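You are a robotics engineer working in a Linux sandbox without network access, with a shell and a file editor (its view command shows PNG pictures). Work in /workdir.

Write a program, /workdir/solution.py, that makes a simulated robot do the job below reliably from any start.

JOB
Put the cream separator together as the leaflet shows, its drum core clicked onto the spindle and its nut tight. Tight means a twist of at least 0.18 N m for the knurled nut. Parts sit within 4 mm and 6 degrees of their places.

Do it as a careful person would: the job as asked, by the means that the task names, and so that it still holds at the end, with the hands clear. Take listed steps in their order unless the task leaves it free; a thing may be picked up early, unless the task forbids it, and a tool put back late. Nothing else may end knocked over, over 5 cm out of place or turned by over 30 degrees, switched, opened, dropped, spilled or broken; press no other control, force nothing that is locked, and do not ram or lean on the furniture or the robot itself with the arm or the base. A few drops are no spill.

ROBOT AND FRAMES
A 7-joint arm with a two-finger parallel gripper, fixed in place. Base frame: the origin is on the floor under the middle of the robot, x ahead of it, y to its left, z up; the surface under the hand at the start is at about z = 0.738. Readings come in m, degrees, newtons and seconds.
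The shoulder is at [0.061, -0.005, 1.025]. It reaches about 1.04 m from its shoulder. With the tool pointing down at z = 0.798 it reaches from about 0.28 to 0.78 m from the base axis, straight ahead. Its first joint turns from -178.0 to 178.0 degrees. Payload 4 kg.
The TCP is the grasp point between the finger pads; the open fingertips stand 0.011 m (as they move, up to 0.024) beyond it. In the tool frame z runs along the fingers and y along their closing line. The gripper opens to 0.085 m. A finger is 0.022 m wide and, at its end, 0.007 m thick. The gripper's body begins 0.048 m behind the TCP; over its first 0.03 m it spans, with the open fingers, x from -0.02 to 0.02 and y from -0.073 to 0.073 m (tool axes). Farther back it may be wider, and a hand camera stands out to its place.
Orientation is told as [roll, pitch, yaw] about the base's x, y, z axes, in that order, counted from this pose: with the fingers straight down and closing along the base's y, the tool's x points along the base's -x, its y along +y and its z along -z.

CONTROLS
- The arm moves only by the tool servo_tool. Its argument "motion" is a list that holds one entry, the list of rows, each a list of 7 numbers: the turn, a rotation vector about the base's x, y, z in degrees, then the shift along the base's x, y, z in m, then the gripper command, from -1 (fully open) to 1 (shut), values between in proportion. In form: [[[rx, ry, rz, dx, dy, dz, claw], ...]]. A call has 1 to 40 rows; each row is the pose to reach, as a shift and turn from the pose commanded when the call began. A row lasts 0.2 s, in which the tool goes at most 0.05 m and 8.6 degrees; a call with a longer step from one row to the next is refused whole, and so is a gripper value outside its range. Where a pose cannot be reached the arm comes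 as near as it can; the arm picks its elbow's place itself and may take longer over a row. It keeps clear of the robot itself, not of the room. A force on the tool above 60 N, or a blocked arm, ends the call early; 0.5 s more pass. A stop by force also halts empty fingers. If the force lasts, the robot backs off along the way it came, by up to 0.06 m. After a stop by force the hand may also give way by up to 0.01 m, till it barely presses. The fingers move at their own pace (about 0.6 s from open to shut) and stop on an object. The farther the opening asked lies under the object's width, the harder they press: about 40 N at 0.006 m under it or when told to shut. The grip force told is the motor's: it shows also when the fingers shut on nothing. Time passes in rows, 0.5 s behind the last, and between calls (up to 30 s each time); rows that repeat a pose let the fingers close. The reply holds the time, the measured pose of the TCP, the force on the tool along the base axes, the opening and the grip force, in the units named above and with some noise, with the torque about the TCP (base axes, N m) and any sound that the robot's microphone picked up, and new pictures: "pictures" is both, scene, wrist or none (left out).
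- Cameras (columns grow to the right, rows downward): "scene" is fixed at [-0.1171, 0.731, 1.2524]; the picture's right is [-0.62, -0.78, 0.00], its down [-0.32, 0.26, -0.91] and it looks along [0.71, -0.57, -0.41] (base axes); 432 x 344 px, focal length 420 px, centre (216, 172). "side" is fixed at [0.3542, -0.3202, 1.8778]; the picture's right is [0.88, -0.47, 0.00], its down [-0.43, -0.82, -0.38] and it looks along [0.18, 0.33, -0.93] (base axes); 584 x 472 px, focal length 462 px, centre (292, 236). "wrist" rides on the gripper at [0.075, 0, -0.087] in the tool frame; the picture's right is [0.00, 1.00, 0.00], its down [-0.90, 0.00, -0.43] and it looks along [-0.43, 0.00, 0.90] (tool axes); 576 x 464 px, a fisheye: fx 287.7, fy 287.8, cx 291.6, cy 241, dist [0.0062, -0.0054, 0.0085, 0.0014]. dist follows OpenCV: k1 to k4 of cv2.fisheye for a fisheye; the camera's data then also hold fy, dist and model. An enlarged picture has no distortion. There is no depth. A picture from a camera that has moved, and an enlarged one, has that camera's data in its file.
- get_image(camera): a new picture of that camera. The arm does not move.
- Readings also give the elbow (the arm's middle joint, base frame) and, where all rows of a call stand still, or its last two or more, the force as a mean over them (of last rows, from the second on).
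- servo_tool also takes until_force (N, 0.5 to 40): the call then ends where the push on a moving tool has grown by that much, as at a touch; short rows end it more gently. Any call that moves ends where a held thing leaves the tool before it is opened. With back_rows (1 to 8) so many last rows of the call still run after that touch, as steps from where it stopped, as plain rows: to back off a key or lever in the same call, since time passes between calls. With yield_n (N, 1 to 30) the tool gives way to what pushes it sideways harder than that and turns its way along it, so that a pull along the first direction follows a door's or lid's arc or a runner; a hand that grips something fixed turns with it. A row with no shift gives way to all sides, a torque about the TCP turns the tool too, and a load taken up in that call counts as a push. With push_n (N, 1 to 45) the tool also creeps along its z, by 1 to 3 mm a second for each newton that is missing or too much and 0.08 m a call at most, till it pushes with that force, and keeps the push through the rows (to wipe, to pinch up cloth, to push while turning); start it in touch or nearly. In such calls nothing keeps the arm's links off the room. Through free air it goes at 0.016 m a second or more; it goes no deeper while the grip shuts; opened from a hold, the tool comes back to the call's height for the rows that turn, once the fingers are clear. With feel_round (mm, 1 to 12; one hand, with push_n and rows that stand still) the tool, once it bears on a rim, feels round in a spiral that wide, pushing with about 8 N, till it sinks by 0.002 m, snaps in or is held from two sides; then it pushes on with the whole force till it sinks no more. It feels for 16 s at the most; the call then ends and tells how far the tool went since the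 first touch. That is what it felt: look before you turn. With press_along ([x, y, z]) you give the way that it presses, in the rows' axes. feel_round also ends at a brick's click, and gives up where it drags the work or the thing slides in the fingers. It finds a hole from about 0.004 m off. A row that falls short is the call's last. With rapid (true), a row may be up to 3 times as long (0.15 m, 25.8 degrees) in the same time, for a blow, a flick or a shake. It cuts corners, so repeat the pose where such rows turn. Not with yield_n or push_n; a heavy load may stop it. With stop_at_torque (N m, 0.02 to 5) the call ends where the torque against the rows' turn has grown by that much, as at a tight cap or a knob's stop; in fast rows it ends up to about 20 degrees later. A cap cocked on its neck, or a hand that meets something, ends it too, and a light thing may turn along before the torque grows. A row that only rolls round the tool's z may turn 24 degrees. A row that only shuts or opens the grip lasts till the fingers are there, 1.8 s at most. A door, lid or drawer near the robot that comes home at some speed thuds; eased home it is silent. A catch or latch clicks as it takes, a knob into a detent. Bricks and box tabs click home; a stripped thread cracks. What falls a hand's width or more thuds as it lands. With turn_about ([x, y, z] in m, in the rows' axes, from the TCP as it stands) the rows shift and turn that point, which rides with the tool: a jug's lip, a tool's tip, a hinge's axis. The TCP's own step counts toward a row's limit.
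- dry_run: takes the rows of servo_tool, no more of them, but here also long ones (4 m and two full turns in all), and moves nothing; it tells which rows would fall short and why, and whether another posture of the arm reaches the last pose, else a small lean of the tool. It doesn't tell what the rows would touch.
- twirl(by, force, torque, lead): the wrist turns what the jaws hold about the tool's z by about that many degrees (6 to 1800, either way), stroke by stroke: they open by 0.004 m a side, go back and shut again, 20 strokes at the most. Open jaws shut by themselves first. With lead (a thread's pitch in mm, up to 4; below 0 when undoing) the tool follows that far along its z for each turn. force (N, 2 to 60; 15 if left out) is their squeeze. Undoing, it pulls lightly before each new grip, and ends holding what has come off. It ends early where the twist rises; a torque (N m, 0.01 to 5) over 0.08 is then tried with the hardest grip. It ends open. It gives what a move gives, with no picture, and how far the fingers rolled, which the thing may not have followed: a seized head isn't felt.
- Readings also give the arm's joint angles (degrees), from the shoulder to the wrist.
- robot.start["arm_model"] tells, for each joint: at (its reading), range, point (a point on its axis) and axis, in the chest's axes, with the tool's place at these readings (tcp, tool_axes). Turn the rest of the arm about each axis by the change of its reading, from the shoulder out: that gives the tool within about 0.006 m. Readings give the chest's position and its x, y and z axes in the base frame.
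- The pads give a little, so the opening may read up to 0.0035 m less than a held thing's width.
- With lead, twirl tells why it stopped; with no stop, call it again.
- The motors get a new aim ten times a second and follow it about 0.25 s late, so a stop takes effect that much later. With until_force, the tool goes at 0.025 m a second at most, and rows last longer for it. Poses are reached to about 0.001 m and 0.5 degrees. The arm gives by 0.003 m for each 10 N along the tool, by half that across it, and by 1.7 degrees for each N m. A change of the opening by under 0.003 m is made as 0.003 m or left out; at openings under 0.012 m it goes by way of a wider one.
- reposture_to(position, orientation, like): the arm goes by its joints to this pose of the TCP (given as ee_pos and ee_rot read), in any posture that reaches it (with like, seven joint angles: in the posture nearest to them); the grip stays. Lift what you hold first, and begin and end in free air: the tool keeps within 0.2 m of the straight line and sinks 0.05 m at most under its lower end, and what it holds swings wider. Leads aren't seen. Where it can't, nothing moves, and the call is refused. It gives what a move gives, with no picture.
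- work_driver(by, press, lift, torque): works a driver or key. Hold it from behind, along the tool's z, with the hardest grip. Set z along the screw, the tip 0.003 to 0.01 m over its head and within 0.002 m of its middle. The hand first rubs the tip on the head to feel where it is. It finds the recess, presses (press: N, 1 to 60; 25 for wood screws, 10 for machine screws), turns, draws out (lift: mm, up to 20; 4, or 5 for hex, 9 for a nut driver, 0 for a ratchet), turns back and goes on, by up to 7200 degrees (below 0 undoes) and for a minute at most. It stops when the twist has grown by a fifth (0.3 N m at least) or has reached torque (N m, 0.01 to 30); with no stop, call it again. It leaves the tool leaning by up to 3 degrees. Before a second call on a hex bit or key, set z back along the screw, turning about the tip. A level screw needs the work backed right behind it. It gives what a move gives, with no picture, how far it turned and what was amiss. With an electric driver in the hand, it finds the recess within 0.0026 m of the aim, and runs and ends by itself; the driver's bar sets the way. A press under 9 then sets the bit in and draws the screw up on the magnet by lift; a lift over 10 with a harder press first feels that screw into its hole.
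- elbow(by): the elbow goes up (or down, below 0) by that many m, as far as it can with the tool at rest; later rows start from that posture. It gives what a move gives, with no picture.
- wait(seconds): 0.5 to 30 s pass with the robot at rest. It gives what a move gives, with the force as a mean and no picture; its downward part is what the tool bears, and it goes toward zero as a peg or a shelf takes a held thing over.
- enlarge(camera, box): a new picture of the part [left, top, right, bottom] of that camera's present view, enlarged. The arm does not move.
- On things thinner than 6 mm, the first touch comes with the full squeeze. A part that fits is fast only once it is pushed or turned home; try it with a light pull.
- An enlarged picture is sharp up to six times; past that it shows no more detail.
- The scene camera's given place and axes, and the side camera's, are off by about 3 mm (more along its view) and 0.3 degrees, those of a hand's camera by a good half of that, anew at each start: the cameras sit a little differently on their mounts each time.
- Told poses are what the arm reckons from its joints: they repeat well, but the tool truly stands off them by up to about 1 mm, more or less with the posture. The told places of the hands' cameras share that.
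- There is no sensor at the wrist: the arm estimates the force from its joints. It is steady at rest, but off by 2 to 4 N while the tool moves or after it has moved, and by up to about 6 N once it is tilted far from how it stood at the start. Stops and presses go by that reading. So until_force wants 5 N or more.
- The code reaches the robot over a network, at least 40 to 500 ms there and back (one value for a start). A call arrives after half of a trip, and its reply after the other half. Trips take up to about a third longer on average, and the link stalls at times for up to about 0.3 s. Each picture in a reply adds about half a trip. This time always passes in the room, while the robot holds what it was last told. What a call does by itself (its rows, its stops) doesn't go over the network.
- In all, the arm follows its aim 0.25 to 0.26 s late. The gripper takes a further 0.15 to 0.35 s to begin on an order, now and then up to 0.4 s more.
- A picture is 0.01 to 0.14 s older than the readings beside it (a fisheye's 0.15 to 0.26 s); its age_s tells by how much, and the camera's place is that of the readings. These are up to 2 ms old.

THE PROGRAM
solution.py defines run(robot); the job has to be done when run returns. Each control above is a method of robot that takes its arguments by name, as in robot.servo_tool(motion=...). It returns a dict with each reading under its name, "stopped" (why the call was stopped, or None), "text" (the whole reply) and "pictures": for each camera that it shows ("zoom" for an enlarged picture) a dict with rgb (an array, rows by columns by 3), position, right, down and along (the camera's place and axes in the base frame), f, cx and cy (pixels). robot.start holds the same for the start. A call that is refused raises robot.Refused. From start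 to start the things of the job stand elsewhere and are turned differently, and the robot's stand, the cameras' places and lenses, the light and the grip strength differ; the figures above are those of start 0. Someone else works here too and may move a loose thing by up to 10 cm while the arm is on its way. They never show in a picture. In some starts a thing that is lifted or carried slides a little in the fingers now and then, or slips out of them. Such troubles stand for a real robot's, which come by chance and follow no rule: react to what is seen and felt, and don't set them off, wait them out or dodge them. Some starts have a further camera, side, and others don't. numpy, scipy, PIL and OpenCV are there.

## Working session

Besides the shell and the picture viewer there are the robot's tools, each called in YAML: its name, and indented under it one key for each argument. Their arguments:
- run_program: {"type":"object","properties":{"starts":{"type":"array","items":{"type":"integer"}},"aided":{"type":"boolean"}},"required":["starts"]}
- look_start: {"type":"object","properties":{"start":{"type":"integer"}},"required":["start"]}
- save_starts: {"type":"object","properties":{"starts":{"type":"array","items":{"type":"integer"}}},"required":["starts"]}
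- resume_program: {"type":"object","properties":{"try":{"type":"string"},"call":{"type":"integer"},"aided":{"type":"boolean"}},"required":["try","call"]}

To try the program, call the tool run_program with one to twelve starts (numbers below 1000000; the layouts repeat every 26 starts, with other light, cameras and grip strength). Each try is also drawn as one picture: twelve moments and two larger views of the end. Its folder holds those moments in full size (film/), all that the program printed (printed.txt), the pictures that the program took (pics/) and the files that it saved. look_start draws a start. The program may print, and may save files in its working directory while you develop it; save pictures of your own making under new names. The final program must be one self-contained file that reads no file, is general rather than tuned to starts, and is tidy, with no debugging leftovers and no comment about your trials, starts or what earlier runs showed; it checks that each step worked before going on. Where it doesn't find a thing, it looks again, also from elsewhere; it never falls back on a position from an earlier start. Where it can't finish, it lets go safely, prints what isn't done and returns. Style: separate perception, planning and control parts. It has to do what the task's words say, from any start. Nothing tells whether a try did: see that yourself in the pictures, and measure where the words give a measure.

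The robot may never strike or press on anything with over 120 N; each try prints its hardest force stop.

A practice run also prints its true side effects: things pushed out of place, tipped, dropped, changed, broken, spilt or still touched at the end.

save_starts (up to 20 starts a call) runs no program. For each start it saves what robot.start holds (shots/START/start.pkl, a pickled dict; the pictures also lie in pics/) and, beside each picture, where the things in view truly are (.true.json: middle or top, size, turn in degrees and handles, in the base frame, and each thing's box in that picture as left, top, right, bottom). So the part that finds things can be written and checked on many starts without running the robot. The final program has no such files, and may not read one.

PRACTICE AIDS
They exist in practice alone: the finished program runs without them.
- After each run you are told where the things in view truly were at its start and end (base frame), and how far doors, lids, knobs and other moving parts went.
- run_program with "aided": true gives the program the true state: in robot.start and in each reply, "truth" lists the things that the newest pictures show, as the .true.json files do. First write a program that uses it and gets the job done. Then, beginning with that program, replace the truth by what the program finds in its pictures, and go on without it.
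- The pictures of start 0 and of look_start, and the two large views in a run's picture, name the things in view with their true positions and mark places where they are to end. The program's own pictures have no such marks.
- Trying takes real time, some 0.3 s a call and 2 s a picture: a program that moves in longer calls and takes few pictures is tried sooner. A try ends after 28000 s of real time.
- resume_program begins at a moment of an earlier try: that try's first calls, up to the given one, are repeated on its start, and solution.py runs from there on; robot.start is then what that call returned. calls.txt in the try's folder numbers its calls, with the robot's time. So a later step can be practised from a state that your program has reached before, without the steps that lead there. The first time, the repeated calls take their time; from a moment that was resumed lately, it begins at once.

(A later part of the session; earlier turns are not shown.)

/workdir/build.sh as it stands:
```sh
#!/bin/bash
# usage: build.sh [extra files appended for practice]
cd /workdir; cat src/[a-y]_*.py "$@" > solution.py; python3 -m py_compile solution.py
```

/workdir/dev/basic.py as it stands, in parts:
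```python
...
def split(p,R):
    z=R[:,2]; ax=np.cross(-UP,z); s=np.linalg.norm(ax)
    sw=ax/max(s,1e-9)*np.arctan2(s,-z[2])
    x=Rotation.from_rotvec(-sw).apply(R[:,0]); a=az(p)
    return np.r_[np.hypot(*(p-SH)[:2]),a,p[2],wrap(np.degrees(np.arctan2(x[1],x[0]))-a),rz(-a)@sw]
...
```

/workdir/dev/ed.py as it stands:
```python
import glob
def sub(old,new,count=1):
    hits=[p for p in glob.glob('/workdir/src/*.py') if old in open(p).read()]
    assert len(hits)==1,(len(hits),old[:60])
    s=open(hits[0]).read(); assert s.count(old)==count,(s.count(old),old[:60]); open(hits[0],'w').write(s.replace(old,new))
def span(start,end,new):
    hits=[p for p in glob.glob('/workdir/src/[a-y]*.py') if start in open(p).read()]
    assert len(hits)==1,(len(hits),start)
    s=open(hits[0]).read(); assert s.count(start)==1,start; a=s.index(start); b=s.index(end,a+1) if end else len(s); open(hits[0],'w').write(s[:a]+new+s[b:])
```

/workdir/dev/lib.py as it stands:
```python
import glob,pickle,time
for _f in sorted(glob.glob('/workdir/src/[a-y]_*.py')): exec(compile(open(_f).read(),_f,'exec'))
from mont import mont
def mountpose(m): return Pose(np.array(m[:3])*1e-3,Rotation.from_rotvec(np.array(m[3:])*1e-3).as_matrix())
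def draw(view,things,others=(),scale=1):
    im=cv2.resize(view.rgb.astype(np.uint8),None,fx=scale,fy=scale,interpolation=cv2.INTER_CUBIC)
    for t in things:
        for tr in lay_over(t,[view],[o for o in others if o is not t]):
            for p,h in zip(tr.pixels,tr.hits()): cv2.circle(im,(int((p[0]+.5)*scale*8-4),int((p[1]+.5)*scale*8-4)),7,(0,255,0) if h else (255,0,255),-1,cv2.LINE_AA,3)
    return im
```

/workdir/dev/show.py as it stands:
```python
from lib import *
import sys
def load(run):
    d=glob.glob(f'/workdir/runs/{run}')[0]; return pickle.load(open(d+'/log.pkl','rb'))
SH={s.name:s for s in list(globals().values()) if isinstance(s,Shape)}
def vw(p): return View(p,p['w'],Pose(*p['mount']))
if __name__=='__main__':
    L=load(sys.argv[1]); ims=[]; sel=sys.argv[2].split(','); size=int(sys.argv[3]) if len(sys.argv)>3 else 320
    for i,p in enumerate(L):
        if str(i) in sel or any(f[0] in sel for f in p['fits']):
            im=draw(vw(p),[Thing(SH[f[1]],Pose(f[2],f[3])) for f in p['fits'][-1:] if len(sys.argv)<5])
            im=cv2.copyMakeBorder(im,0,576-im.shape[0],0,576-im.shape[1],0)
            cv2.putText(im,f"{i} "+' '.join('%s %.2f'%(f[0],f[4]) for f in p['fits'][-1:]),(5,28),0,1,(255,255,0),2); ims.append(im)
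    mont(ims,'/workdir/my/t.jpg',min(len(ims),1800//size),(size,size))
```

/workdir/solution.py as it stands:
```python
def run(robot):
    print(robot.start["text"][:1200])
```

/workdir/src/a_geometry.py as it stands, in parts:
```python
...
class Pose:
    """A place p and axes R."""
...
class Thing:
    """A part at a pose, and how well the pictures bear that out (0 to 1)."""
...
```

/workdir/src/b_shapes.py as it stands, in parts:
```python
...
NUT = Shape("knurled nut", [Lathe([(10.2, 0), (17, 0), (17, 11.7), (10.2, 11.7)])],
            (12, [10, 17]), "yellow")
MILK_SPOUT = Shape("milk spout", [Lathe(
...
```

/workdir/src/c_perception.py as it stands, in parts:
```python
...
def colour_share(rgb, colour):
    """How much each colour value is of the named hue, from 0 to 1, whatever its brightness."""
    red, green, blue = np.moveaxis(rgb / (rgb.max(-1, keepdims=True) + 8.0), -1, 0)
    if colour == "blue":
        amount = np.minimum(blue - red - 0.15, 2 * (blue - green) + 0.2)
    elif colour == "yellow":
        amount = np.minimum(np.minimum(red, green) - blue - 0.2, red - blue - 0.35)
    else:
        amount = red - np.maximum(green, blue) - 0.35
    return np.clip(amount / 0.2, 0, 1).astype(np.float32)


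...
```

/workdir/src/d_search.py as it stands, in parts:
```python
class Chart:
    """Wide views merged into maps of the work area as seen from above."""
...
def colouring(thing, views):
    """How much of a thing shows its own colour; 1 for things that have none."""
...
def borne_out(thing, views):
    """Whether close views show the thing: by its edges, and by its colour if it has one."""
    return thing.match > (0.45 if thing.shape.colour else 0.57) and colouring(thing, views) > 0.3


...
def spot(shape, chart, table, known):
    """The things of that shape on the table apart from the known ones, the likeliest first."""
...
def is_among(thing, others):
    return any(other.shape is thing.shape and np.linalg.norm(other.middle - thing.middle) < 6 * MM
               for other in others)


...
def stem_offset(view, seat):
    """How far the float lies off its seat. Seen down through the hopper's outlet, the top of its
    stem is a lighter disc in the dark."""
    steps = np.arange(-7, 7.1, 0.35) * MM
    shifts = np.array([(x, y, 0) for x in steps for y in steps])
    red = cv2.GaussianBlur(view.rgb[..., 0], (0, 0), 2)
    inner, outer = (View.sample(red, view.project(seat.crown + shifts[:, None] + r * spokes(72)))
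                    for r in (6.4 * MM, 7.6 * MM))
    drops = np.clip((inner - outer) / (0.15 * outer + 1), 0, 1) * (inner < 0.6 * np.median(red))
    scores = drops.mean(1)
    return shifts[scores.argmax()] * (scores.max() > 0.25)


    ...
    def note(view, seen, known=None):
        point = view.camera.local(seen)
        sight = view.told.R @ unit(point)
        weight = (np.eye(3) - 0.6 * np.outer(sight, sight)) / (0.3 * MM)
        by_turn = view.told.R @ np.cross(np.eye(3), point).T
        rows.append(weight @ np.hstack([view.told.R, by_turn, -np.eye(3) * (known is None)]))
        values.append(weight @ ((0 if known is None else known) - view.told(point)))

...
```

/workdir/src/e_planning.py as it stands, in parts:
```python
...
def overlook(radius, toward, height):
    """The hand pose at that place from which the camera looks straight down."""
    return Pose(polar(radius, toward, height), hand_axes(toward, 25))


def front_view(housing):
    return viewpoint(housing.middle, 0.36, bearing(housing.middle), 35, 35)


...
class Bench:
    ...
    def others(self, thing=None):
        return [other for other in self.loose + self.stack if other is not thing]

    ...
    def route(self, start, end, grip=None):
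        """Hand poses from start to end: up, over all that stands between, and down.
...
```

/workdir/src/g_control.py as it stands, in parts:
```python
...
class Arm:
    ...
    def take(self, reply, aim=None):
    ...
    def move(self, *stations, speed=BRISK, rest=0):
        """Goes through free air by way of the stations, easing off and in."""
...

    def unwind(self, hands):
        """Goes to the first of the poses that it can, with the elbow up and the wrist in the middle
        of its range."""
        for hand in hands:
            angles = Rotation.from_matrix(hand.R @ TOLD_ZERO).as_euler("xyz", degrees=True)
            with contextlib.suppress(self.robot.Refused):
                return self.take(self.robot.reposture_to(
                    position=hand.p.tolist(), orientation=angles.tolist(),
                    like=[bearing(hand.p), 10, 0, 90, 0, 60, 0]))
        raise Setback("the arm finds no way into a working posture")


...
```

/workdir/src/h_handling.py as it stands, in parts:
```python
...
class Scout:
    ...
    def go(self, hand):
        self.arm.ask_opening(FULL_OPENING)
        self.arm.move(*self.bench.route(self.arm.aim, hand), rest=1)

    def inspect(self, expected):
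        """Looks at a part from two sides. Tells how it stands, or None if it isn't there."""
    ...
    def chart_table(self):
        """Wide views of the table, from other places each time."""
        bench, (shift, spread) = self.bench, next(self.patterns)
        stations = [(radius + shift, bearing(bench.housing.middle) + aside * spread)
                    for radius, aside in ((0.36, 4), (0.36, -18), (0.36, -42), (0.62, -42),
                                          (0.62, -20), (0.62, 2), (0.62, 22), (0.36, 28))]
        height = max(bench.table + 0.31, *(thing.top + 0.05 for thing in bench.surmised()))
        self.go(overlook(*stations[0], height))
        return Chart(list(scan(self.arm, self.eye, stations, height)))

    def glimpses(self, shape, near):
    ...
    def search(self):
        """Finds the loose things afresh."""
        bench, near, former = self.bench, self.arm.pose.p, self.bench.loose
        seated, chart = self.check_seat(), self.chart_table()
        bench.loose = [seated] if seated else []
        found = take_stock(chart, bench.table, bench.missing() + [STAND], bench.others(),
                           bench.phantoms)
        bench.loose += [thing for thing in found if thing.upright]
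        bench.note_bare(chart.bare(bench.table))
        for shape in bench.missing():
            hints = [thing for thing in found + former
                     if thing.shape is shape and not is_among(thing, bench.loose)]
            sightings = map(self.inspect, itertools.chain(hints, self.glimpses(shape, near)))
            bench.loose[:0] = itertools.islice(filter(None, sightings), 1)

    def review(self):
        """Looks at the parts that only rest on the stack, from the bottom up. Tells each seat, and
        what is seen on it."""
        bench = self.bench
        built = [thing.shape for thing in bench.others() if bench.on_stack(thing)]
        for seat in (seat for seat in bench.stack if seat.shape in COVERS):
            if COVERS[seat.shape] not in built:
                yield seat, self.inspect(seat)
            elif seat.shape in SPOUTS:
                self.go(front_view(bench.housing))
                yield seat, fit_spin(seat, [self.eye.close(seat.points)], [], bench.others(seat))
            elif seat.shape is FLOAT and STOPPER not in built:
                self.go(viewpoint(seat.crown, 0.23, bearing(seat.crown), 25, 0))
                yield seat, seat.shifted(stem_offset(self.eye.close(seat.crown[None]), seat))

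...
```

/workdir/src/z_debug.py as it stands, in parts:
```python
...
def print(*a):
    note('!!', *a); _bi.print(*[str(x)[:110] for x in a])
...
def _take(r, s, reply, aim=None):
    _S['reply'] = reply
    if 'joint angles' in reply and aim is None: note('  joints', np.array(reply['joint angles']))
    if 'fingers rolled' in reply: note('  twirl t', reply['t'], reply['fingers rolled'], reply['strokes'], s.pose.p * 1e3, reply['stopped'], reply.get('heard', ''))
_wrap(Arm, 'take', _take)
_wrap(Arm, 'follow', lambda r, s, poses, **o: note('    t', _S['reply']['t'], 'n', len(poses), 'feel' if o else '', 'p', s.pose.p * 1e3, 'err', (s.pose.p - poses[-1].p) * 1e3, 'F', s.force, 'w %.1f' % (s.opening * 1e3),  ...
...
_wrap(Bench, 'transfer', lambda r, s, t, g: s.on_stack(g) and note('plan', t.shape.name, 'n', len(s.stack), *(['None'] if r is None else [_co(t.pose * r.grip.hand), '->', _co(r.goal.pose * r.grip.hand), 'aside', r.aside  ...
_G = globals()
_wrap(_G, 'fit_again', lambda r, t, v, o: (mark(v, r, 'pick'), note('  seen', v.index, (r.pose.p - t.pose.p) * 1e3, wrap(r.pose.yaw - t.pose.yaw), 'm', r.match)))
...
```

View /workdir/my/t.jpg

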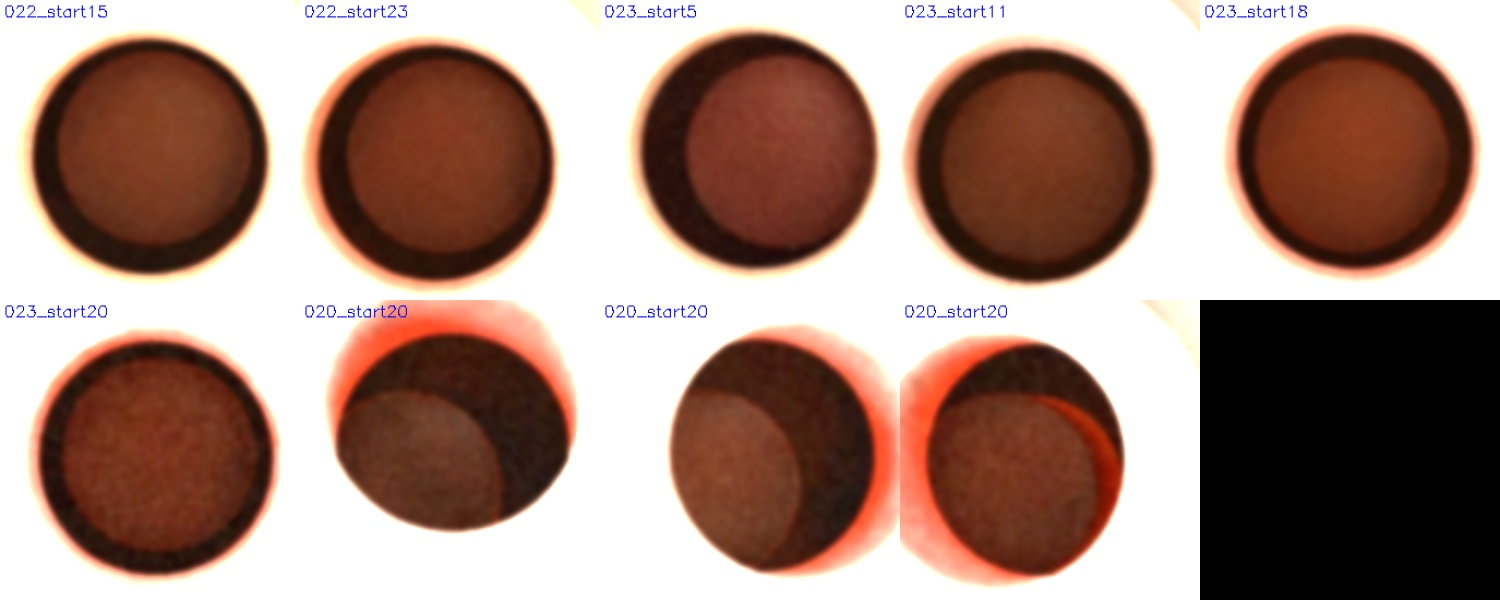

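```bash
cd /workdir/dev && cat > _e.py <<'E'
from ed import *
sub('''    steps = np.arange(-7, 7.1, 0.35) * MM
''','''    steps = np.arange(-7, 7.1, 0.25) * MM
''')
sub('''                    for r in (6.4 * MM, 7.6 * MM))
    drops = np.clip((inner - outer) / (0.15 * outer + 1), 0, 1) * (inner < 0.6 * np.median(red))
    scores = drops.mean(1)
    return shifts[scores.argmax()] * (scores.max() > 0.25)
''','''                    for r in (6.75 * MM, 7.25 * MM))
    drops = np.clip((inner - outer) / (inner + 1), 0, 1) * (inner < 0.6 * np.median(red))
    return shifts[np.argmax(np.mean(drops ** 2, axis=1))]
''')
sub('''    else:
        amount = red - np.maximum''','''    elif colour == "brass":
        amount = np.minimum(1.5 * (np.minimum(red, green) - blue - 0.13), red - blue - 0.27)
    else:
        amount = red - np.maximum''')
sub('''(12, [10, 17]), "yellow")''','''(12, [10, 17]), "brass")''')
sub('''    return thing.match > (0.45 if thing.shape.colour else 0.57) and colouring(thing, views) > 0.3
''','''    least = 0.45 if thing.shape in SPOUTS else 0.55 if thing.shape in (CHAMBER, HOPPER) else 0.64
    return thing.match > least and colouring(thing, views) > 0.3
''')
sub('''            hints = [thing for thing in found + former
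                     if thing.shape is shape and not is_among(thing, bench.loose)]
''','''            hints = [thing for thing in spot(shape, chart, bench.table, bench.others())[:2] + former
                     if thing.shape is shape and not is_among(thing, bench.loose)]
''')
sub('''    def unwind(self, hands):''','''    def lift_elbow(self):
        with contextlib.suppress(self.robot.Refused):
            self.take(self.robot.elbow(by=0.1), self.aim)

    def unwind(self, hands):''')
sub('''        self.arm.move(*self.bench.route(self.arm.aim, hand), rest=1)

''','''        self.arm.lift_elbow()
        self.arm.move(*self.bench.route(self.arm.aim, hand), rest=1)

''')
sub('''        self.go(overlook(*stations[0], height))
''','''        self.go(overlook(*stations[0], height))
        self.arm.unwind([self.arm.aim])
''')
sub('''        for seat in (seat for seat in bench.stack if seat.shape in COVERS):
''','''        if CREAM_SPOUT in built:
            self.go(front_view(bench.housing))
        for seat in (seat for seat in bench.stack if seat.shape in COVERS):
''')
sub('''                self.go(front_view(bench.housing))
                yield seat, fit_spin''','''                yield seat, fit_spin''')
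sub('''    if 'joint angles' in reply and aim is None: note('  joints', np.array(reply['joint angles']))
''','''    if 'joint angles' in reply and aim is None: note('  joints', np.array(reply['joint angles']))
    if 'out of reach' in reply['text']: note('  SHORT', np.array(reply['joint angles']), reply['text'].split('out of reach')[1][:150])
''')
sub('''_G = globals()''','''_le = Arm.lift_elbow
def _le2(s):
    j, t = np.array(_S['reply']['joint angles']), _S['reply']['t']; _le(s)
    note('    t elbow', _S['reply']['t'] - t, j[:3], np.array(_S['reply']['joint angles'])[:3], (s.pose.p - s.aim.p) * 1e3, _S['reply']['stopped'])
Arm.lift_elbow = _le2
_G = globals()''')
E
python3 _e.py; cat > _t.py <<'E'
from show import *
D=pickle.load(open('/workdir/my/peers.pkl','rb')); L=load('020_start20')
for r,p,h in D[:-3]+[('020',p,D[-1][2]) for p in L[1:]]:
    print(r,np.round(stem_offset(vw(p),Thing(FLOAT,Pose(h+.178*Z)))*1e3,2))
L=load('023_start8')
lab=[f for p in L for f in p['fits'] if f[0]=='label'][0]; table=lab[2][2]
for a in (11,50,62):
    chart=Chart([vw(p) for p in L[a:a+8]]); print([(np.round(t.pose.p*1e3).tolist(),round(t.match,2)) for t in spot(NUT,chart,table,[])[:3]])
E
python3 _t.py;  grep -v '^    t' ../runs/023_start18/notes.txt | grep -i -A3 'stopover' | cut -c1-170
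```

```text
022_start15 [ 0.25 -0.25  0.  ]
022_start23 [-0.5  0.5  0. ]
023_start5 [2.25 0.   0.  ]
023_start11 [-1.    1.25  0.  ]
023_start18 [0.   0.25 0.  ]
023_start20 [0.5  0.25 0.  ]
020 [-3.25  2.5   0.  ]
020 [-3.25  1.5   0.  ]
020 [-3.25  2.5   0.  ]
020 [-3.25  2.5   0.  ]
020 [-1.75  2.75  0.  ]
[([565.0, -578.0, 734.0], 0.5), ([641.0, -306.0, 734.0], 0.27), ([636.0, 307.0, 734.0], 0.0)]
[([565.0, -577.0, 734.0], 0.49), ([326.0, 413.0, 734.0], 0.24), ([644.0, -311.0, 734.0], 0.24)]
[([565.0, -578.0, 734.0], 0.49), ([639.0, -308.0, 734.0], 0.24), ([364.0, 511.0, 734.0], 0.23)]
stopover red stopper tilt 93.06 r0.69 tw7 lean34 -> r0.44 tw115 lean34 [485.5 90.4 755.6] tilt 93.06 w 9.00 cost 37.17 cpu 2.87
  seen 49 [0.0 0.4 0.0] 0.12 m 0.74
!! Setback: the fingers met something on their way to the red stopper.
  insp milk spout 50 [4.3 1.5 -9.1] tilt 5.03 yaw -0.24 m 0.23 cpu 1.20
--
stopover red stopper tilt 92.99 r0.69 tw15 lean24 -> r0.66 tw123 lean24 [687.7 204.0 755.6] tilt 92.99 w 9.00 cost 35.26 cpu 2.81
  seen 62 [2.8 2.4 0.0] 1.45 m 0.83
  held 63 [-0.9 -0.5 1.6] [-4.5 2.1 -0.3] m 0.74
  insp milk spout 64 [4.8 2.1 -8.5] tilt 9.68 yaw 0.21 m 0.23 cpu 1.11
--
stopover red stopper tilt 94.61 r0.64 tw118 lean0 -> r0.65 tw61 lean95 [687.7 204.0 793.6] tilt 0.00 w 32.00 cost 5.42 cpu 1.60
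  seen 92 [0.2 -0.2 0.0] -0.09 m 0.92
  held 93 [0.4 -0.0 -0.1] [-0.5 -0.2 -0.3] m 0.99
plan milk hopper n 11 r0.56 tw-22 lean14 -> r0.54 tw5 lean14 aside [0.0 0.0 0.0] cost 0.50 cpu 0.27
```

```bash
cd /workdir && ./build.sh src/z_debug.py
```

```text
(no output)
```

run_program:
  starts: [8,25,12,44,26,27,28,29]

```text
start 8: the program ran to its end; ended at 2430 s after 1088 calls; force stops 0; side effects: none; picture: runs/025_start8/film.png
truly, at the start (base frame, m): cone disc middle [0.549, -0.187, 0.749], turned -171.0 degrees; cone disc middle [0.54, -0.311, 0.749], turned 91.0 degrees; cone disc middle [0.593, -0.403, 0.749], turned 7.0 degrees; drum hood middle [0.53, -0.095, 0.769], turned -81.0 degrees; milk spout middle [0.484, 0.159, 0.75], turned 103.0 degrees; cream spout middle [0.769, -0.442, 0.75], turned 11.0 degrees; float chamber middle [0.668, 0.099, 0.77], turned -94.0 degrees; orange float middle [0.495, -0.003, 0.747], turned 110.0 degrees; milk hopper middle [0.638, 0.304, 0.773], turned -81.0 degrees; red stopper middle [0.619, -0.128, 0.783], turned 100.0 degrees; drum core middle [0.759, -0.158, 0.781], turned -33.0 degrees; knurled nut middle [0.566, -0.579, 0.74], turned 57.0 degrees
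truly, at the end (base frame, m): cone disc middle [0.681, -0.062, 0.86], turned 139.0 degrees; cone disc middle [0.681, -0.062, 0.836], turned 161.0 degrees; cone disc middle [0.68, -0.062, 0.848], turned 77.0 degrees; drum hood middle [0.68, -0.062, 0.855], turned -131.0 degrees; milk spout middle [0.676, -0.029, 0.839], turned 99.0 degrees; cream spout middle [0.685, -0.092, 0.865], turned -83.0 degrees; float chamber middle [0.681, -0.061, 0.911], turned -131.0 degrees; orange float middle [0.681, -0.061, 0.925], turned 57.0 degrees; milk hopper middle [0.681, -0.061, 0.98], turned -77.0 degrees; red stopper middle [0.681, -0.061, 0.994], turned 100.0 degrees; drum core middle [0.68, -0.062, 0.859], turned -172.0 degrees; knurled nut middle [0.68, -0.062, 0.895], turned 126.0 degrees
truly, parts that move: cherry stoner lever turns from 0 (shut) to 74 (open) degrees: -0 at the start, -0 to -0 on the way, -0 at the end
Setback: the fingers met something on their way to the red stopper.
Setback: there is no way to take the red stopper.
Setback: the fingers met something on their way to the red stopper.
The orange float has shifted, and is fitted anew.
Setback: there is no way to take the red stopper.
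Setback: there is no way to take the red stopper.
Setback: there is no way to take the red stopper.
Setback: there is no way to take the red stopper.
Setback: there is no way to take the red stopper.
Setback: the fingers met something on their way to the red stopper.
The orange float has shifted, and is fitted anew.
The float chamber has shifted, and is fitted anew.
Setback: there is no way to take the red stopper.
Setback: there is no way to take the red stopper.
Setback: there is no way to take the red stopper.
Setback: there is no way to take the red stopper.
Setback: there is no way to take the red stopper.
The cream separator is put together.

start 25: the program ran to its end; ended at 1174 s after 565 calls; force stops 0; side effects: none; picture: runs/025_start25/film.png
truly, at the start (base frame, m): cone disc middle [0.43, 0.123, 0.749], turned 4.0 degrees; cone disc middle [0.5, 0.047, 0.749], turned 52.0 degrees; cone disc middle [0.593, 0.003, 0.749], turned -79.0 degrees; drum hood middle [0.315, 0.207, 0.769], turned 72.0 degrees; milk spout middle [0.214, 0.362, 0.75], turned 143.0 degrees; cream spout middle [0.78, 0.113, 0.75], turned 122.0 degrees; float chamber middle [0.345, 0.456, 0.77], turned -129.0 degrees; orange float middle [0.53, 0.18, 0.747], turned 170.0 degrees; milk hopper middle [0.091, 0.571, 0.773], turned -33.0 degrees; red stopper middle [0.386, 0.263, 0.783], turned -55.0 degrees; drum core middle [0.626, 0.244, 0.781], turned 135.0 degrees; knurled nut middle [0.699, -0.006, 0.74], turned 64.0 degrees; wiring chart middle [0.754, 0.419, 0.856], turned 141.0 degrees; separator leaflet middle [0.415, 0.684, 0.867], turned -39.0 degrees
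truly, at the end (base frame, m): cone disc middle [0.477, 0.332, 0.836], turned 42.0 degrees; cone disc middle [0.478, 0.332, 0.86], turned 89.0 degrees; cone disc middle [0.478, 0.333, 0.848], turned -41.0 degrees; drum hood middle [0.477, 0.332, 0.855], turned 64.0 degrees; milk spout middle [0.453, 0.351, 0.839], turned 142.0 degrees; cream spout middle [0.504, 0.312, 0.865], turned -38.0 degrees; float chamber middle [0.478, 0.333, 0.911], turned 160.0 degrees; orange float middle [0.479, 0.333, 0.925], turned -168.0 degrees; milk hopper middle [0.479, 0.333, 0.98], turned -14.0 degrees; red stopper middle [0.48, 0.334, 0.994], turned 142.0 degrees; drum core middle [0.477, 0.332, 0.859], turned 142.0 degrees; knurled nut middle [0.477, 0.332, 0.895], turned 87.0 degrees
Setback: the arm fell short.
Setback: the milk hopper doesn't sit as it should.
Setback: the arm fell short.
Setback: the arm fell short.
Setback: the arm fell short.
Setback: the arm fell short.
Setback: the arm fell short.
Setback: the arm fell short.
Setback: the arm fell short.
Setback: the arm fell short.
The cream separator is put together.

start 12: the program ran to its end; ended at 755 s after 341 calls; force stops 0; side effects: none; picture: runs/025_start12/film.png
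truly, at the start (base frame, m): cone disc middle [0.454, 0.318, 0.748], turned -53.0 degrees; cone disc middle [0.52, 0.405, 0.748], turned -26.0 degrees; cone disc middle [0.611, 0.22, 0.748], turned 2.0 degrees; drum hood middle [0.27, 0.394, 0.768], turned -21.0 degrees; milk spout middle [0.089, 0.478, 0.749], turned 159.0 degrees; cream spout middle [0.742, 0.408, 0.749], turned -23.0 degrees; float chamber middle [0.249, 0.65, 0.769], turned -34.0 degrees; orange float middle [0.311, 0.5, 0.746], turned -40.0 degrees; milk hopper middle [0.087, 0.737, 0.772], turned -30.0 degrees; red stopper middle [0.551, 0.275, 0.782], turned 77.0 degrees; drum core middle [0.572, 0.489, 0.78], turned -28.0 degrees; knurled nut middle [0.795, 0.22, 0.739], turned -97.0 degrees
truly, at the end (base frame, m): cone disc middle [0.417, 0.53, 0.859], turned -39.0 degrees; cone disc middle [0.417, 0.531, 0.847], turned -12.0 degrees; cone disc middle [0.417, 0.531, 0.835], turned 61.0 degrees; drum hood middle [0.417, 0.531, 0.854], turned -22.0 degrees; milk spout middle [0.389, 0.547, 0.838], turned 149.0 degrees; cream spout middle [0.444, 0.515, 0.864], turned -31.0 degrees; float chamber middle [0.417, 0.53, 0.91], turned -80.0 degrees; orange float middle [0.416, 0.531, 0.924], turned -101.0 degrees; milk hopper middle [0.416, 0.53, 0.979], turned -34.0 degrees; red stopper middle [0.416, 0.53, 0.993], turned 149.0 degrees; drum core middle [0.416, 0.531, 0.858], turned -14.0 degrees; knurled nut middle [0.416, 0.531, 0.894], turned -65.0 degrees
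The cream separator is put together.

start 44: the program ran to its end; ended at 1399 s after 630 calls; force stops 0; side effects: none; picture: runs/025_start44/film.png
truly, at the start (base frame, m): cone disc middle [0.757, 0.208, 0.75], turned -68.0 degrees; cone disc middle [0.53, 0.16, 0.75], turned -162.0 degrees; cone disc middle [0.451, 0.093, 0.75], turned -134.0 degrees; drum hood middle [0.373, 0.17, 0.769], turned 148.0 degrees; milk spout middle [0.131, 0.34, 0.751], turned -67.0 degrees; cream spout middle [0.732, -0.093, 0.751], turned -47.0 degrees; float chamber middle [0.397, 0.467, 0.771], turned -36.0 degrees; orange float middle [0.334, 0.271, 0.748], turned -37.0 degrees; milk hopper middle [0.22, 0.573, 0.774], turned -45.0 degrees; red stopper middle [0.6, 0.43, 0.746], turned -39.0 degrees; drum core middle [0.615, 0.26, 0.781], turned 32.0 degrees; knurled nut middle [0.728, 0.076, 0.741], turned 75.0 degrees
truly, at the end (base frame, m): cone disc middle [0.482, 0.329, 0.861], turned -4.0 degrees; cone disc middle [0.481, 0.329, 0.849], turned -143.0 degrees; cone disc middle [0.482, 0.329, 0.837], turned -114.0 degrees; drum hood middle [0.482, 0.329, 0.855], turned 151.0 degrees; milk spout middle [0.458, 0.35, 0.84], turned 139.0 degrees; cream spout middle [0.505, 0.308, 0.866], turned -41.0 degrees; float chamber middle [0.482, 0.329, 0.912], turned -120.0 degrees; orange float middle [0.482, 0.329, 0.926], turned -78.0 degrees; milk hopper middle [0.481, 0.33, 0.981], turned -55.0 degrees; red stopper middle [0.482, 0.33, 0.995], turned -40.0 degrees; drum core middle [0.481, 0.329, 0.859], turned 51.0 degrees; knurled nut middle [0.481, 0.329, 0.896], turned 95.0 degrees
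Setback: stopped in row 6: the held thing left the tool; the commanded pose is now the measured one.
Setback: stopped in row 1: the held thing left the tool; the commanded pose is now the measured one.
Setback: the drum hood isn't where it was.
Setback: the fingers met something on their way to the red stopper.
Setback: the red stopper isn't where it was.
Setback: the arm fell short.
Setback: the arm fell short.
Setback: the arm fell short.
Setback: the arm fell short.
The cream separator is put together.

start 26: the program ran to its end; ended at 907 s after 355 calls; force stops 0; side effects: none; picture: runs/025_start26/film.png
truly, at the start (base frame, m): cone disc middle [0.608, -0.084, 0.747], turned -152.0 degrees; cone disc middle [0.514, -0.144, 0.747], turned -18.0 degrees; cone disc middle [0.519, -0.271, 0.747], turned 125.0 degrees; drum hood middle [0.485, 0.109, 0.767], turned 96.0 degrees; milk spout middle [0.436, 0.299, 0.748], turned 98.0 degrees; cream spout middle [0.715, -0.329, 0.748], turned 155.0 degrees; float chamber middle [0.639, 0.265, 0.768], turned -76.0 degrees; orange float middle [0.548, -0.001, 0.745], turned -80.0 degrees; milk hopper middle [0.593, 0.446, 0.771], turned -77.0 degrees; red stopper middle [0.703, 0.014, 0.781], turned -92.0 degrees; drum core middle [0.733, -0.078, 0.779], turned -93.0 degrees; knurled nut middle [0.557, -0.391, 0.738], turned 144.0 degrees
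truly, at the end (base frame, m): cone disc middle [0.657, 0.09, 0.859], turned -125.0 degrees; cone disc middle [0.657, 0.089, 0.847], turned 11.0 degrees; cone disc middle [0.657, 0.089, 0.835], turned 167.0 degrees; drum hood middle [0.657, 0.089, 0.853], turned 93.0 degrees; milk spout middle [0.65, 0.12, 0.837], turned 103.0 degrees; cream spout middle [0.664, 0.059, 0.863], turned -78.0 degrees; float chamber middle [0.657, 0.09, 0.909], turned -153.0 degrees; orange float middle [0.657, 0.09, 0.924], turned -52.0 degrees; milk hopper middle [0.657, 0.089, 0.978], turned -81.0 degrees; red stopper middle [0.657, 0.089, 0.992], turned -77.0 degrees; drum core middle [0.657, 0.09, 0.857], turned -51.0 degrees; knurled nut middle [0.657, 0.09, 0.894], turned -173.0 degrees
The cream separator is put together.

start 27: the program ran to its end; ended at 830 s after 374 calls; force stops 0; side effects: none; picture: runs/025_start27/film.png
truly, at the start (base frame, m): cone disc middle [0.614, 0.084, 0.758], turned 61.0 degrees; cone disc middle [0.526, -0.006, 0.758], turned 83.0 degrees; cone disc middle [0.646, -0.125, 0.758], turned -2.0 degrees; drum hood middle [0.438, 0.096, 0.777], turned 180.0 degrees; milk spout middle [0.317, 0.331, 0.759], turned 123.0 degrees; cream spout middle [0.834, -0.055, 0.759], turned 165.0 degrees; float chamber middle [0.513, 0.385, 0.779], turned -56.0 degrees; orange float middle [0.487, 0.219, 0.756], turned -43.0 degrees; milk hopper middle [0.387, 0.523, 0.782], turned -52.0 degrees; red stopper middle [0.743, 0.075, 0.792], turned -135.0 degrees; drum core middle [0.714, 0.231, 0.789], turned -160.0 degrees; knurled nut middle [0.738, -0.191, 0.749], turned -80.0 degrees
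truly, at the end (base frame, m): cone disc middle [0.599, 0.229, 0.869], turned 69.0 degrees; cone disc middle [0.599, 0.229, 0.857], turned 105.0 degrees; cone disc middle [0.598, 0.23, 0.845], turned 36.0 degrees; drum hood middle [0.599, 0.229, 0.863], turned -172.0 degrees; milk spout middle [0.579, 0.254, 0.848], turned 128.0 degrees; cream spout middle [0.618, 0.206, 0.874], turned -51.0 degrees; float chamber middle [0.599, 0.23, 0.92], turned -139.0 degrees; orange float middle [0.599, 0.23, 0.934], turned 164.0 degrees; milk hopper middle [0.599, 0.229, 0.989], turned -71.0 degrees; red stopper middle [0.6, 0.229, 1.003], turned -52.0 degrees; drum core middle [0.599, 0.229, 0.867], turned -32.0 degrees; knurled nut middle [0.599, 0.229, 0.904], turned -64.0 degrees
Setback: stopped in row 4: the held thing left the tool; the commanded pose is now the measured one.
The cream separator is put together.

start 28: the program ran to its end; ended at 1543 s after 646 calls; force stops 0; side effects: none; picture: runs/025_start28/film.png
truly, at the start (base frame, m): cone disc middle [0.391, 0.154, 0.76], turned 42.0 degrees; cone disc middle [0.488, -0.02, 0.76], turned 12.0 degrees; cone disc middle [0.563, -0.087, 0.76], turned 31.0 degrees; drum hood middle [0.546, 0.084, 0.78], turned -64.0 degrees; milk spout middle [0.248, 0.378, 0.761], turned 126.0 degrees; cream spout middle [0.746, 0.012, 0.761], turned -64.0 degrees; float chamber middle [0.46, 0.46, 0.781], turned -57.0 degrees; orange float middle [0.417, 0.279, 0.758], turned -70.0 degrees; milk hopper middle [0.342, 0.588, 0.784], turned -55.0 degrees; red stopper middle [0.65, -0.14, 0.794], turned 102.0 degrees; drum core middle [0.659, 0.171, 0.792], turned 71.0 degrees; knurled nut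 middle [0.704, -0.189, 0.751], turned 24.0 degrees
truly, at the end (base frame, m): cone disc middle [0.534, 0.253, 0.848], turned 45.0 degrees; cone disc middle [0.534, 0.252, 0.86], turned 44.0 degrees; cone disc middle [0.534, 0.253, 0.872], turned 79.0 degrees; drum hood middle [0.534, 0.252, 0.866], turned -45.0 degrees; milk spout middle [0.516, 0.279, 0.85], turned 124.0 degrees; cream spout middle [0.55, 0.226, 0.876], turned -57.0 degrees; float chamber middle [0.533, 0.253, 0.922], turned 151.0 degrees; orange float middle [0.531, 0.253, 0.937], turned 172.0 degrees; milk hopper middle [0.534, 0.253, 0.991], turned -66.0 degrees; red stopper middle [0.534, 0.253, 1.005], turned 123.0 degrees; drum core middle [0.534, 0.252, 0.87], turned 149.0 degrees; knurled nut middle [0.534, 0.252, 0.907], turned 73.0 degrees
Setback: the fingers met something on their way to the orange float.
Setback: the fingers met something on their way to the orange float.
Setback: the fingers met something on their way to the orange float.
Setback: the fingers met something on their way to the orange float.
The cream spout has shifted, and is fitted anew.
The cream separator is put together.

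start 29: the program ran to its end; ended at 1022 s after 398 calls; force stops 0; side effects: none; picture: runs/025_start29/film.png
truly, at the start (base frame, m): cone disc middle [0.691, -0.037, 0.764], turned -71.0 degrees; cone disc middle [0.693, -0.18, 0.764], turned 36.0 degrees; cone disc middle [0.738, -0.272, 0.764], turned 33.0 degrees; drum hood middle [0.48, -0.021, 0.783], turned 160.0 degrees; milk spout middle [0.4, 0.243, 0.765], turned 124.0 degrees; cream spout middle [0.92, -0.266, 0.765], turned 146.0 degrees; float chamber middle [0.607, 0.278, 0.785], turned -57.0 degrees; orange float middle [0.554, 0.125, 0.762], turned -57.0 degrees; milk hopper middle [0.5, 0.424, 0.788], turned -58.0 degrees; red stopper middle [0.577, -0.118, 0.798], turned -40.0 degrees; drum core middle [0.804, 0.031, 0.795], turned 175.0 degrees; knurled nut middle [0.846, -0.102, 0.755], turned -130.0 degrees
truly, at the end (base frame, m): cone disc middle [0.678, 0.108, 0.875], turned -54.0 degrees; cone disc middle [0.678, 0.109, 0.851], turned 38.0 degrees; cone disc middle [0.678, 0.108, 0.863], turned 65.0 degrees; drum hood middle [0.678, 0.109, 0.869], turned 177.0 degrees; milk spout middle [0.662, 0.135, 0.854], turned 122.0 degrees; cream spout middle [0.92, -0.266, 0.765], turned 146.0 degrees; float chamber middle [0.607, 0.278, 0.785], turned -57.0 degrees; orange float middle [0.554, 0.125, 0.762], turned -57.0 degrees; milk hopper middle [0.5, 0.424, 0.788], turned -58.0 degrees; red stopper middle [0.577, -0.118, 0.798], turned -40.0 degrees; drum core middle [0.678, 0.108, 0.873], turned -168.0 degrees; knurled nut middle [0.678, 0.108, 0.91], turned -128.0 degrees
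Setback: there is no way to take the cream spout.
Setback: there is no way to take the cream spout.
Setback: there is no way to take the cream spout.
Setback: there is no way to take the cream spout.
Setback: there is no way to take the cream spout.
Setback: there is no way to take the cream spout.
Setback: there is no way to take the cream spout.
Not done: cream spout, float chamber, orange float, milk hopper, red stopper
```

```bash
cd /workdir; for s in 25 44; do grep -B2 -A1 SHORT runs/025_start$s/notes.txt | cut -c1-150 | head -24; echo ==; done; grep 'elbow' runs/025_start25/notes.txt | sed -n '1,4p;20,30p'
```

```text
spot housing [476.9 332.5 735.1] 0.48
    t 16.80 n 10  p [306.8 197.0 963.6] err [-0.2 0.1 0.2] F [0.1 -1.7 -1.8] w 85.3  
  SHORT [-31.4 -18.5 -53.7 142.0 -55.7 25.4 56.0] , approached as far as the arm can: row 2 (row 2: the arm would meet the robot's body; short by 0.00
joints allow a turn about the
--
    t 24.80 n 10  p [414.4 61.8 1038.2] err [-0.1 -0.7 0.2] F [1.2 0.7 -0.2] w 85.3  
spot housing [476.9 332.5 735.0] 0.49
  SHORT [18.0 -12.1 -15.5 144.9 -22.3 13.1 23.9] , approached as far as the arm can: row 9 (row 9: joint 4 at its end (1 is at the shoulder); short by
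joints allow a turn abo
--
    t elbow 2.40 [-23.5 72.8 -93.3] [-21.2 58.0 -66.2] [1.5 -0.6 1.1] None
    t 54.00 n 23  p [387.5 351.2 999.4] err [1.1 -0.5 1.0] F [-0.2 -0.5 -1.0] w 85.3  
  SHORT [71.0 20.7 3.6 101.2 40.1 58.0 -101.3] , approached as far as the arm can: row 1
chest position: [0.0001, -0.0, 1.0246]
--
    t 59.40 n 19  p [476.6 238.5 998.7] err [0.8 -0.9 0.3] F [0.0 -0.6 -0.7] w 85.3  
  insp drum core 13 [0.4 1.3 -11.2] tilt 4.61 yaw 0.07 m 0.07 cpu 1.01
  SHORT [6.1 20.7 -3.2 101.1 -40.0 58.0 101.1] , approached as far as the arm can: row 1
chest position: [0.0001, -0.0, 1.0246]
--
    t 123.40 n 1  p [477.8 332.7 898.4] err [-0.3 -0.0 0.2] F [0.4 -0.5 1.5] w 33.2  
    t 125.70 n 8  p [478.3 332.4 948.5] err [0.3 -0.5 0.3] F [-0.3 0.8 -0.7] w 33.2  
  SHORT [33.1 35.4 -9.4 75.8 6.0 69.2 -5.9] , approached as far as the arm can: row 1
chest position: [0.0001, -0.0, 1.0246]
==
    t 11.30 n 10  p [415.3 61.5 1037.9] err [0.8 -1.0 -0.1] F [1.6 1.3 1.8] w 85.0  
spot housing [481.4 329.1 733.3] 0.59
  SHORT [15.2 -11.6 -16.7 145.2 -28.0 12.5 30.3] , approached as far as the arm can: row 9 (row 9: joint 4 at its end (1 is at the shoulder); short by
joints allow a turn abo
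--
    t elbow 2.60 [-23.7 73.0 -93.2] [-21.7 58.7 -67.1] [1.0 -0.4 1.0] None
    t 42.30 n 23  p [391.1 348.5 999.8] err [1.2 -0.2 1.0] F [0.7 0.7 0.6] w 85.0  
  SHORT [68.2 20.8 0.9 100.8 40.8 58.7 -101.5] , approached as far as the arm can: row 1
chest position: [-0.0001, 0.0, 1.0247]
--
    t 48.00 n 19  p [479.1 235.3 999.9] err [0.8 -0.3 1.1] F [1.4 -1.2 0.2] w 85.0  
  insp drum core 9 [2.1 2.1 -11.6] tilt 7.90 yaw 0.03 m 0.09 cpu 1.14
  SHORT [-12.4 23.4 -28.1 100.5 -29.2 52.4 91.6] , approached as far as the arm can: row 1
chest position: [-0.0001, 0.0, 1.0247]
--
    t 77.80 n 12  p [206.2 328.3 1044.4] err [-0.3 -0.6 -0.3] F [2.1 -0.7 1.4] w 85.0  
stock 11 hopper 220,573 0.48 spout 119,370 0.50 spout 710,-70 0.60 chamber 398,468 0.54 float 334,272 0.65 hood 374,171 0.59 stand 608,115 0.72 disc 4
  SHORT [43.2 -8.9 -18.6 120.0 -6.6 43.4 7.3] , approached as far as the arm can: row 1
chest position: [-0.0001, 0.0, 1.0247]
--
    t elbow 14.80 [43.2 -8.9 -18.6] [43.2 -8.9 -18.6] [-0.1 -0.3 -0.2] None
    t 96.60 n 16  p [520.4 417.8 912.9] err [0.2 -0.3 -0.6] F [2.0 0.1 1.2] w 85.0  
  SHORT [51.1 37.3 2.7 83.5 19.6 43.1 -52.8] , approached as far as the arm can: row 1
chest position: [-0.0001, 0.0, 1.0247]
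==
    t elbow 2.40 [-23.5 72.8 -93.3] [-21.2 58.0 -66.2] [1.5 -0.6 1.1] None
    t elbow 0.90 [71.0 20.7 3.7] [71.0 20.7 3.6] [0.9 -0.5 0.5] None
    t elbow 4.20 [-34.7 39.1 -70.5] [6.1 20.7 -3.2] [0.3 -0.4 0.7] None
    t elbow 0.90 [33.1 35.4 -9.4] [33.1 35.4 -9.4] [0.3 -0.4 -0.1] None
    t elbow 0.90 [63.5 31.1 10.2] [63.5 31.2 10.2] [-0.3 -0.4 -0.4] None
    t elbow 0.90 [82.0 22.1 16.1] [82.0 22.1 16.1] [0.2 -0.1 0.2] None
    t elbow 2.00 [25.4 50.8 -38.0] [39.5 45.8 -2.3] [-0.3 0.1 0.3] None
    t elbow 1.40 [96.6 22.1 36.7] [86.6 20.5 22.6] [0.1 0.3 -0.2] None
    t elbow 0.90 [31.4 34.2 -13.0] [31.3 34.2 -13.0] [0.0 -0.1 0.1] None
    t elbow 0.90 [72.4 17.6 4.9] [72.4 17.6 4.9] [0.4 0.2 -0.3] None
    t elbow 1.40 [28.0 34.5 -19.6] [34.8 33.3 -6.6] [-0.2 0.1 0.6] None
    t elbow 1.00 [77.0 19.5 12.7] [77.0 19.6 12.7] [0.1 -0.3 0.0] None
    t elbow 1.50 [10.5 35.4 -20.3] [19.5 33.9 -1.2] [-0.3 0.3 -0.1] None
    t elbow 1.00 [80.3 14.3 14.8] [80.3 14.4 14.8] [0.1 -0.1 0.3] None
    t elbow 0.90 [4.3 14.1 -4.6] [4.3 14.2 -4.6] [-0.2 0.2 -0.2] None
```

```bash
cd /workdir && grep -v '^    t\|joints' runs/025_start8/notes.txt | awk '/plan milk hopper/{f=1} f' | head -50 | cut -c1-150; echo ===; grep -v '^    t\|joints' runs/025_start28/notes.txt | awk '/insp float chamber/{f=1} f' | head -30 | cut -c1-150
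```

```text
plan milk hopper n 11 r0.60 tw-37 lean14 -> r0.61 tw-7 lean14 aside [0.0 0.0 0.0] cost 0.57 cpu 0.32
  seen 74 [-0.6 -0.1 0.2] 0.00 m 0.86
  held 75 [-0.4 -0.4 -0.7] [-0.5 -0.4 -0.0] m 0.75
  SHORT [-22.1 43.5 -0.2 40.7 -14.6 95.7 0.3] , approached as far as the arm can: row 1
chest position: [0.0, -0.0, 1.0249]
chest axes: [[1.0, 0.0, 0.0], [0.0, 1.0, 0.0], [0.0, 0.0, 1.0]]
  SHORT [32.7 25.8 22.1 69.7 23.8 74.4 -73.3] , approached as far as the arm can: row 1
chest position: [0.0, -0.0, 1.0249]
chest axes: [[1.0, 0.0, 0.0], [0.0, 1.0, 0.0], [0.0, 0.0, 1.0]]
  insp milk hopper 76 [0.3 0.4 -0.4] tilt 0.30 yaw -0.00 m 0.89 cpu 0.15
  SHORT [-36.9 25.8 -9.4 69.1 -30.2 76.3 78.1] , approached as far as the arm can: row 1
chest position: [0.0, -0.0, 1.0249]
chest axes: [[1.0, 0.0, 0.0], [0.0, 1.0, 0.0], [0.0, 0.0, 1.0]]
  tube 78 0.13 m 0.52
  tube 79 -0.33 m 0.57
  SHORT [-1.5 1.7 4.7 135.1 -3.4 8.3 3.6] , approached as far as the arm can: row 1
chest position: [0.0, -0.0, 1.0249]
chest axes: [[1.0, 0.0, 0.0], [0.0, 1.0, 0.0], [0.0, 0.0, 1.0]]
  peer 80 [-0.2 -0.2 0.0]
  SHORT [-1.6 21.6 6.2 83.0 -3.6 50.3 2.8] , approached as far as the arm can: row 1
chest position: [0.0, -0.0, 1.0249]
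chest axes: [[1.0, 0.0, 0.0], [0.0, 1.0, 0.0], [0.0, 0.0, 1.0]]
  SHORT [34.5 26.1 24.9 69.9 22.7 73.9 -72.5] , approached as far as the arm can: row 1
chest position: [0.0, -0.0, 1.0249]
chest axes: [[1.0, 0.0, 0.0], [0.0, 1.0, 0.0], [0.0, 0.0, 1.0]]
  insp milk hopper 81 [0.2 0.3 -0.3] tilt 0.19 yaw 0.00 m 0.88 cpu 0.15
plan red stopper n 12 None cpu 0.14
stopover red stopper tilt 0.00 None cpu 2.32
!! Setback: there is no way to take the red stopper.
  SHORT [-35.1 25.3 -6.7 64.1 -30.9 81.1 75.8] , approached as far as the arm can: row 1
chest position: [0.0, -0.0, 1.0249]
chest axes: [[1.0, 0.0, 0.0], [0.0, 1.0, 0.0], [0.0, 0.0, 1.0]]
  SHORT [32.6 26.1 23.5 67.5 23.1 75.4 -71.3] , approached as far as the arm can: row 1
chest position: [0.0, -0.0, 1.0249]
chest axes: [[1.0, 0.0, 0.0], [0.0, 1.0, 0.0], [0.0, 0.0, 1.0]]
  insp red stopper 83 [1.7 0.6 2.4] tilt 11.06 yaw -16.26 m 0.33 cpu 1.61
  SHORT [-35.3 25.9 -8.3 66.6 -30.4 78.0 76.2] , approached as far as the arm can: row 1
chest position: [0.0, -0.0, 1.0249]
chest axes: [[1.0, 0.0, 0.0], [0.0, 1.0, 0.0], [0.0, 0.0, 1.0]]
stock 85 stand 639,-305 0.46 stopper 619,-128 0.38 cpu 4.22
  SHORT [34.0 -15.6 4.3 113.3 2.3 57.4 -2.2] , approached as far as the arm can: row 1
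chest position: [0.0, -0.0, 1.0249]
chest axes: [[1.0, 0.0, 0.0], [0.0, 1.0, 0.0], [0.0, 0.0, 1.0]]
  tube 93 0.09 m 0.58
  tube 94 -0.29 m 0.55
  SHORT [14.8 1.2 21.3 135.6 -5.9 8.3 6.5] , approached as far as the arm can: row 1
chest position: [0.0, -0.0, 1.0249]
chest axes: [[1.0, 0.0, 0.0], [0.0, 1.0, 0.0], [0.0, 0.0, 1.0]]
  peer 95 [-0.2 -0.2 0.0]
  SHORT [11.6 22.7 26.2 83.0 -15.2 52.2 11.7] , approached as far as the arm can: row 1
===
  insp float chamber 57 [1.2 0.5 -0.0] tilt 0.28 yaw -0.00 m 0.93 cpu 0.18
plan orange float n 10 r0.46 tw127 lean0 -> r0.54 tw5 lean0 aside [-19.4 4.7 0.0] cost 2.38 cpu 0.26
  seen 59 [-0.9 -1.4 0.0] 0.00 m 0.95
!! Setback: the fingers met something on their way to the orange float.
  SHORT [29.4 34.5 -13.0 102.8 12.2 42.5 115.9] , approached as far as the arm can: row 1
chest position: [0.0001, -0.0, 1.0248]
chest axes: [[1.0, 0.0, 0.0], [0.0, 1.0, 0.0], [0.0, 0.0, 1.0]]
  SHORT [62.0 19.1 7.1 97.6 36.9 60.5 -95.1] , approached as far as the arm can: row 1
chest position: [0.0001, -0.0, 1.0248]
chest axes: [[1.0, 0.0, 0.0], [0.0, 1.0, 0.0], [0.0, 0.0, 1.0]]
  insp orange float 60 [-6.1 -0.2 5.0] tilt 5.94 yaw 0.01 m 0.26 cpu 0.24
  SHORT [-10.5 20.0 -12.6 97.3 -35.2 59.6 94.4] , approached as far as the arm can: row 1
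chest position: [0.0001, -0.0, 1.0248]
chest axes: [[1.0, 0.0, 0.0], [0.0, 1.0, 0.0], [0.0, 0.0, 1.0]]
stock 62 hopper 344,590 0.58 float 418,281 0.65 stand 598,13 0.74 stopper 651,-140 0.52 cpu 5.55
  SHORT [38.6 -3.3 -12.3 113.6 -1.4 44.5 1.8] , approached as far as the arm can: row 1
chest position: [0.0001, -0.0, 1.0248]
chest axes: [[1.0, 0.0, 0.0], [0.0, 1.0, 0.0], [0.0, 0.0, 1.0]]
  tube 70 -1.01 m 0.39
  tube 71 0.89 m 0.41
  SHORT [24.2 -12.7 -2.8 144.1 -4.6 13.7 5.0] , approached as far as the arm can: row 1
chest position: [0.0001, -0.0, 1.0248]
chest axes: [[1.0, 0.0, 0.0], [0.0, 1.0, 0.0], [0.0, 0.0, 1.0]]
  SHORT [53.4 17.7 -6.0 94.4 39.8 67.5 -96.6] , approached as far as the arm can: row 1
chest position: [0.0001, -0.0, 1.0248]
chest axes: [[1.0, 0.0, 0.0], [0.0, 1.0, 0.0], [0.0, 0.0, 1.0]]
  insp float chamber 72 [1.5 0.3 0.1] tilt 0.17 yaw 0.00 m 0.94 cpu 0.19
plan orange float n 10 r0.46 tw127 lean0 -> r0.54 tw5 lean0 aside [-19.4 4.7 0.0] cost 2.38 cpu 0.26
  seen 74 [-0.7 -1.5 0.0] 0.00 m 0.97
!! Setback: the fingers met something on their way to the orange float.
```

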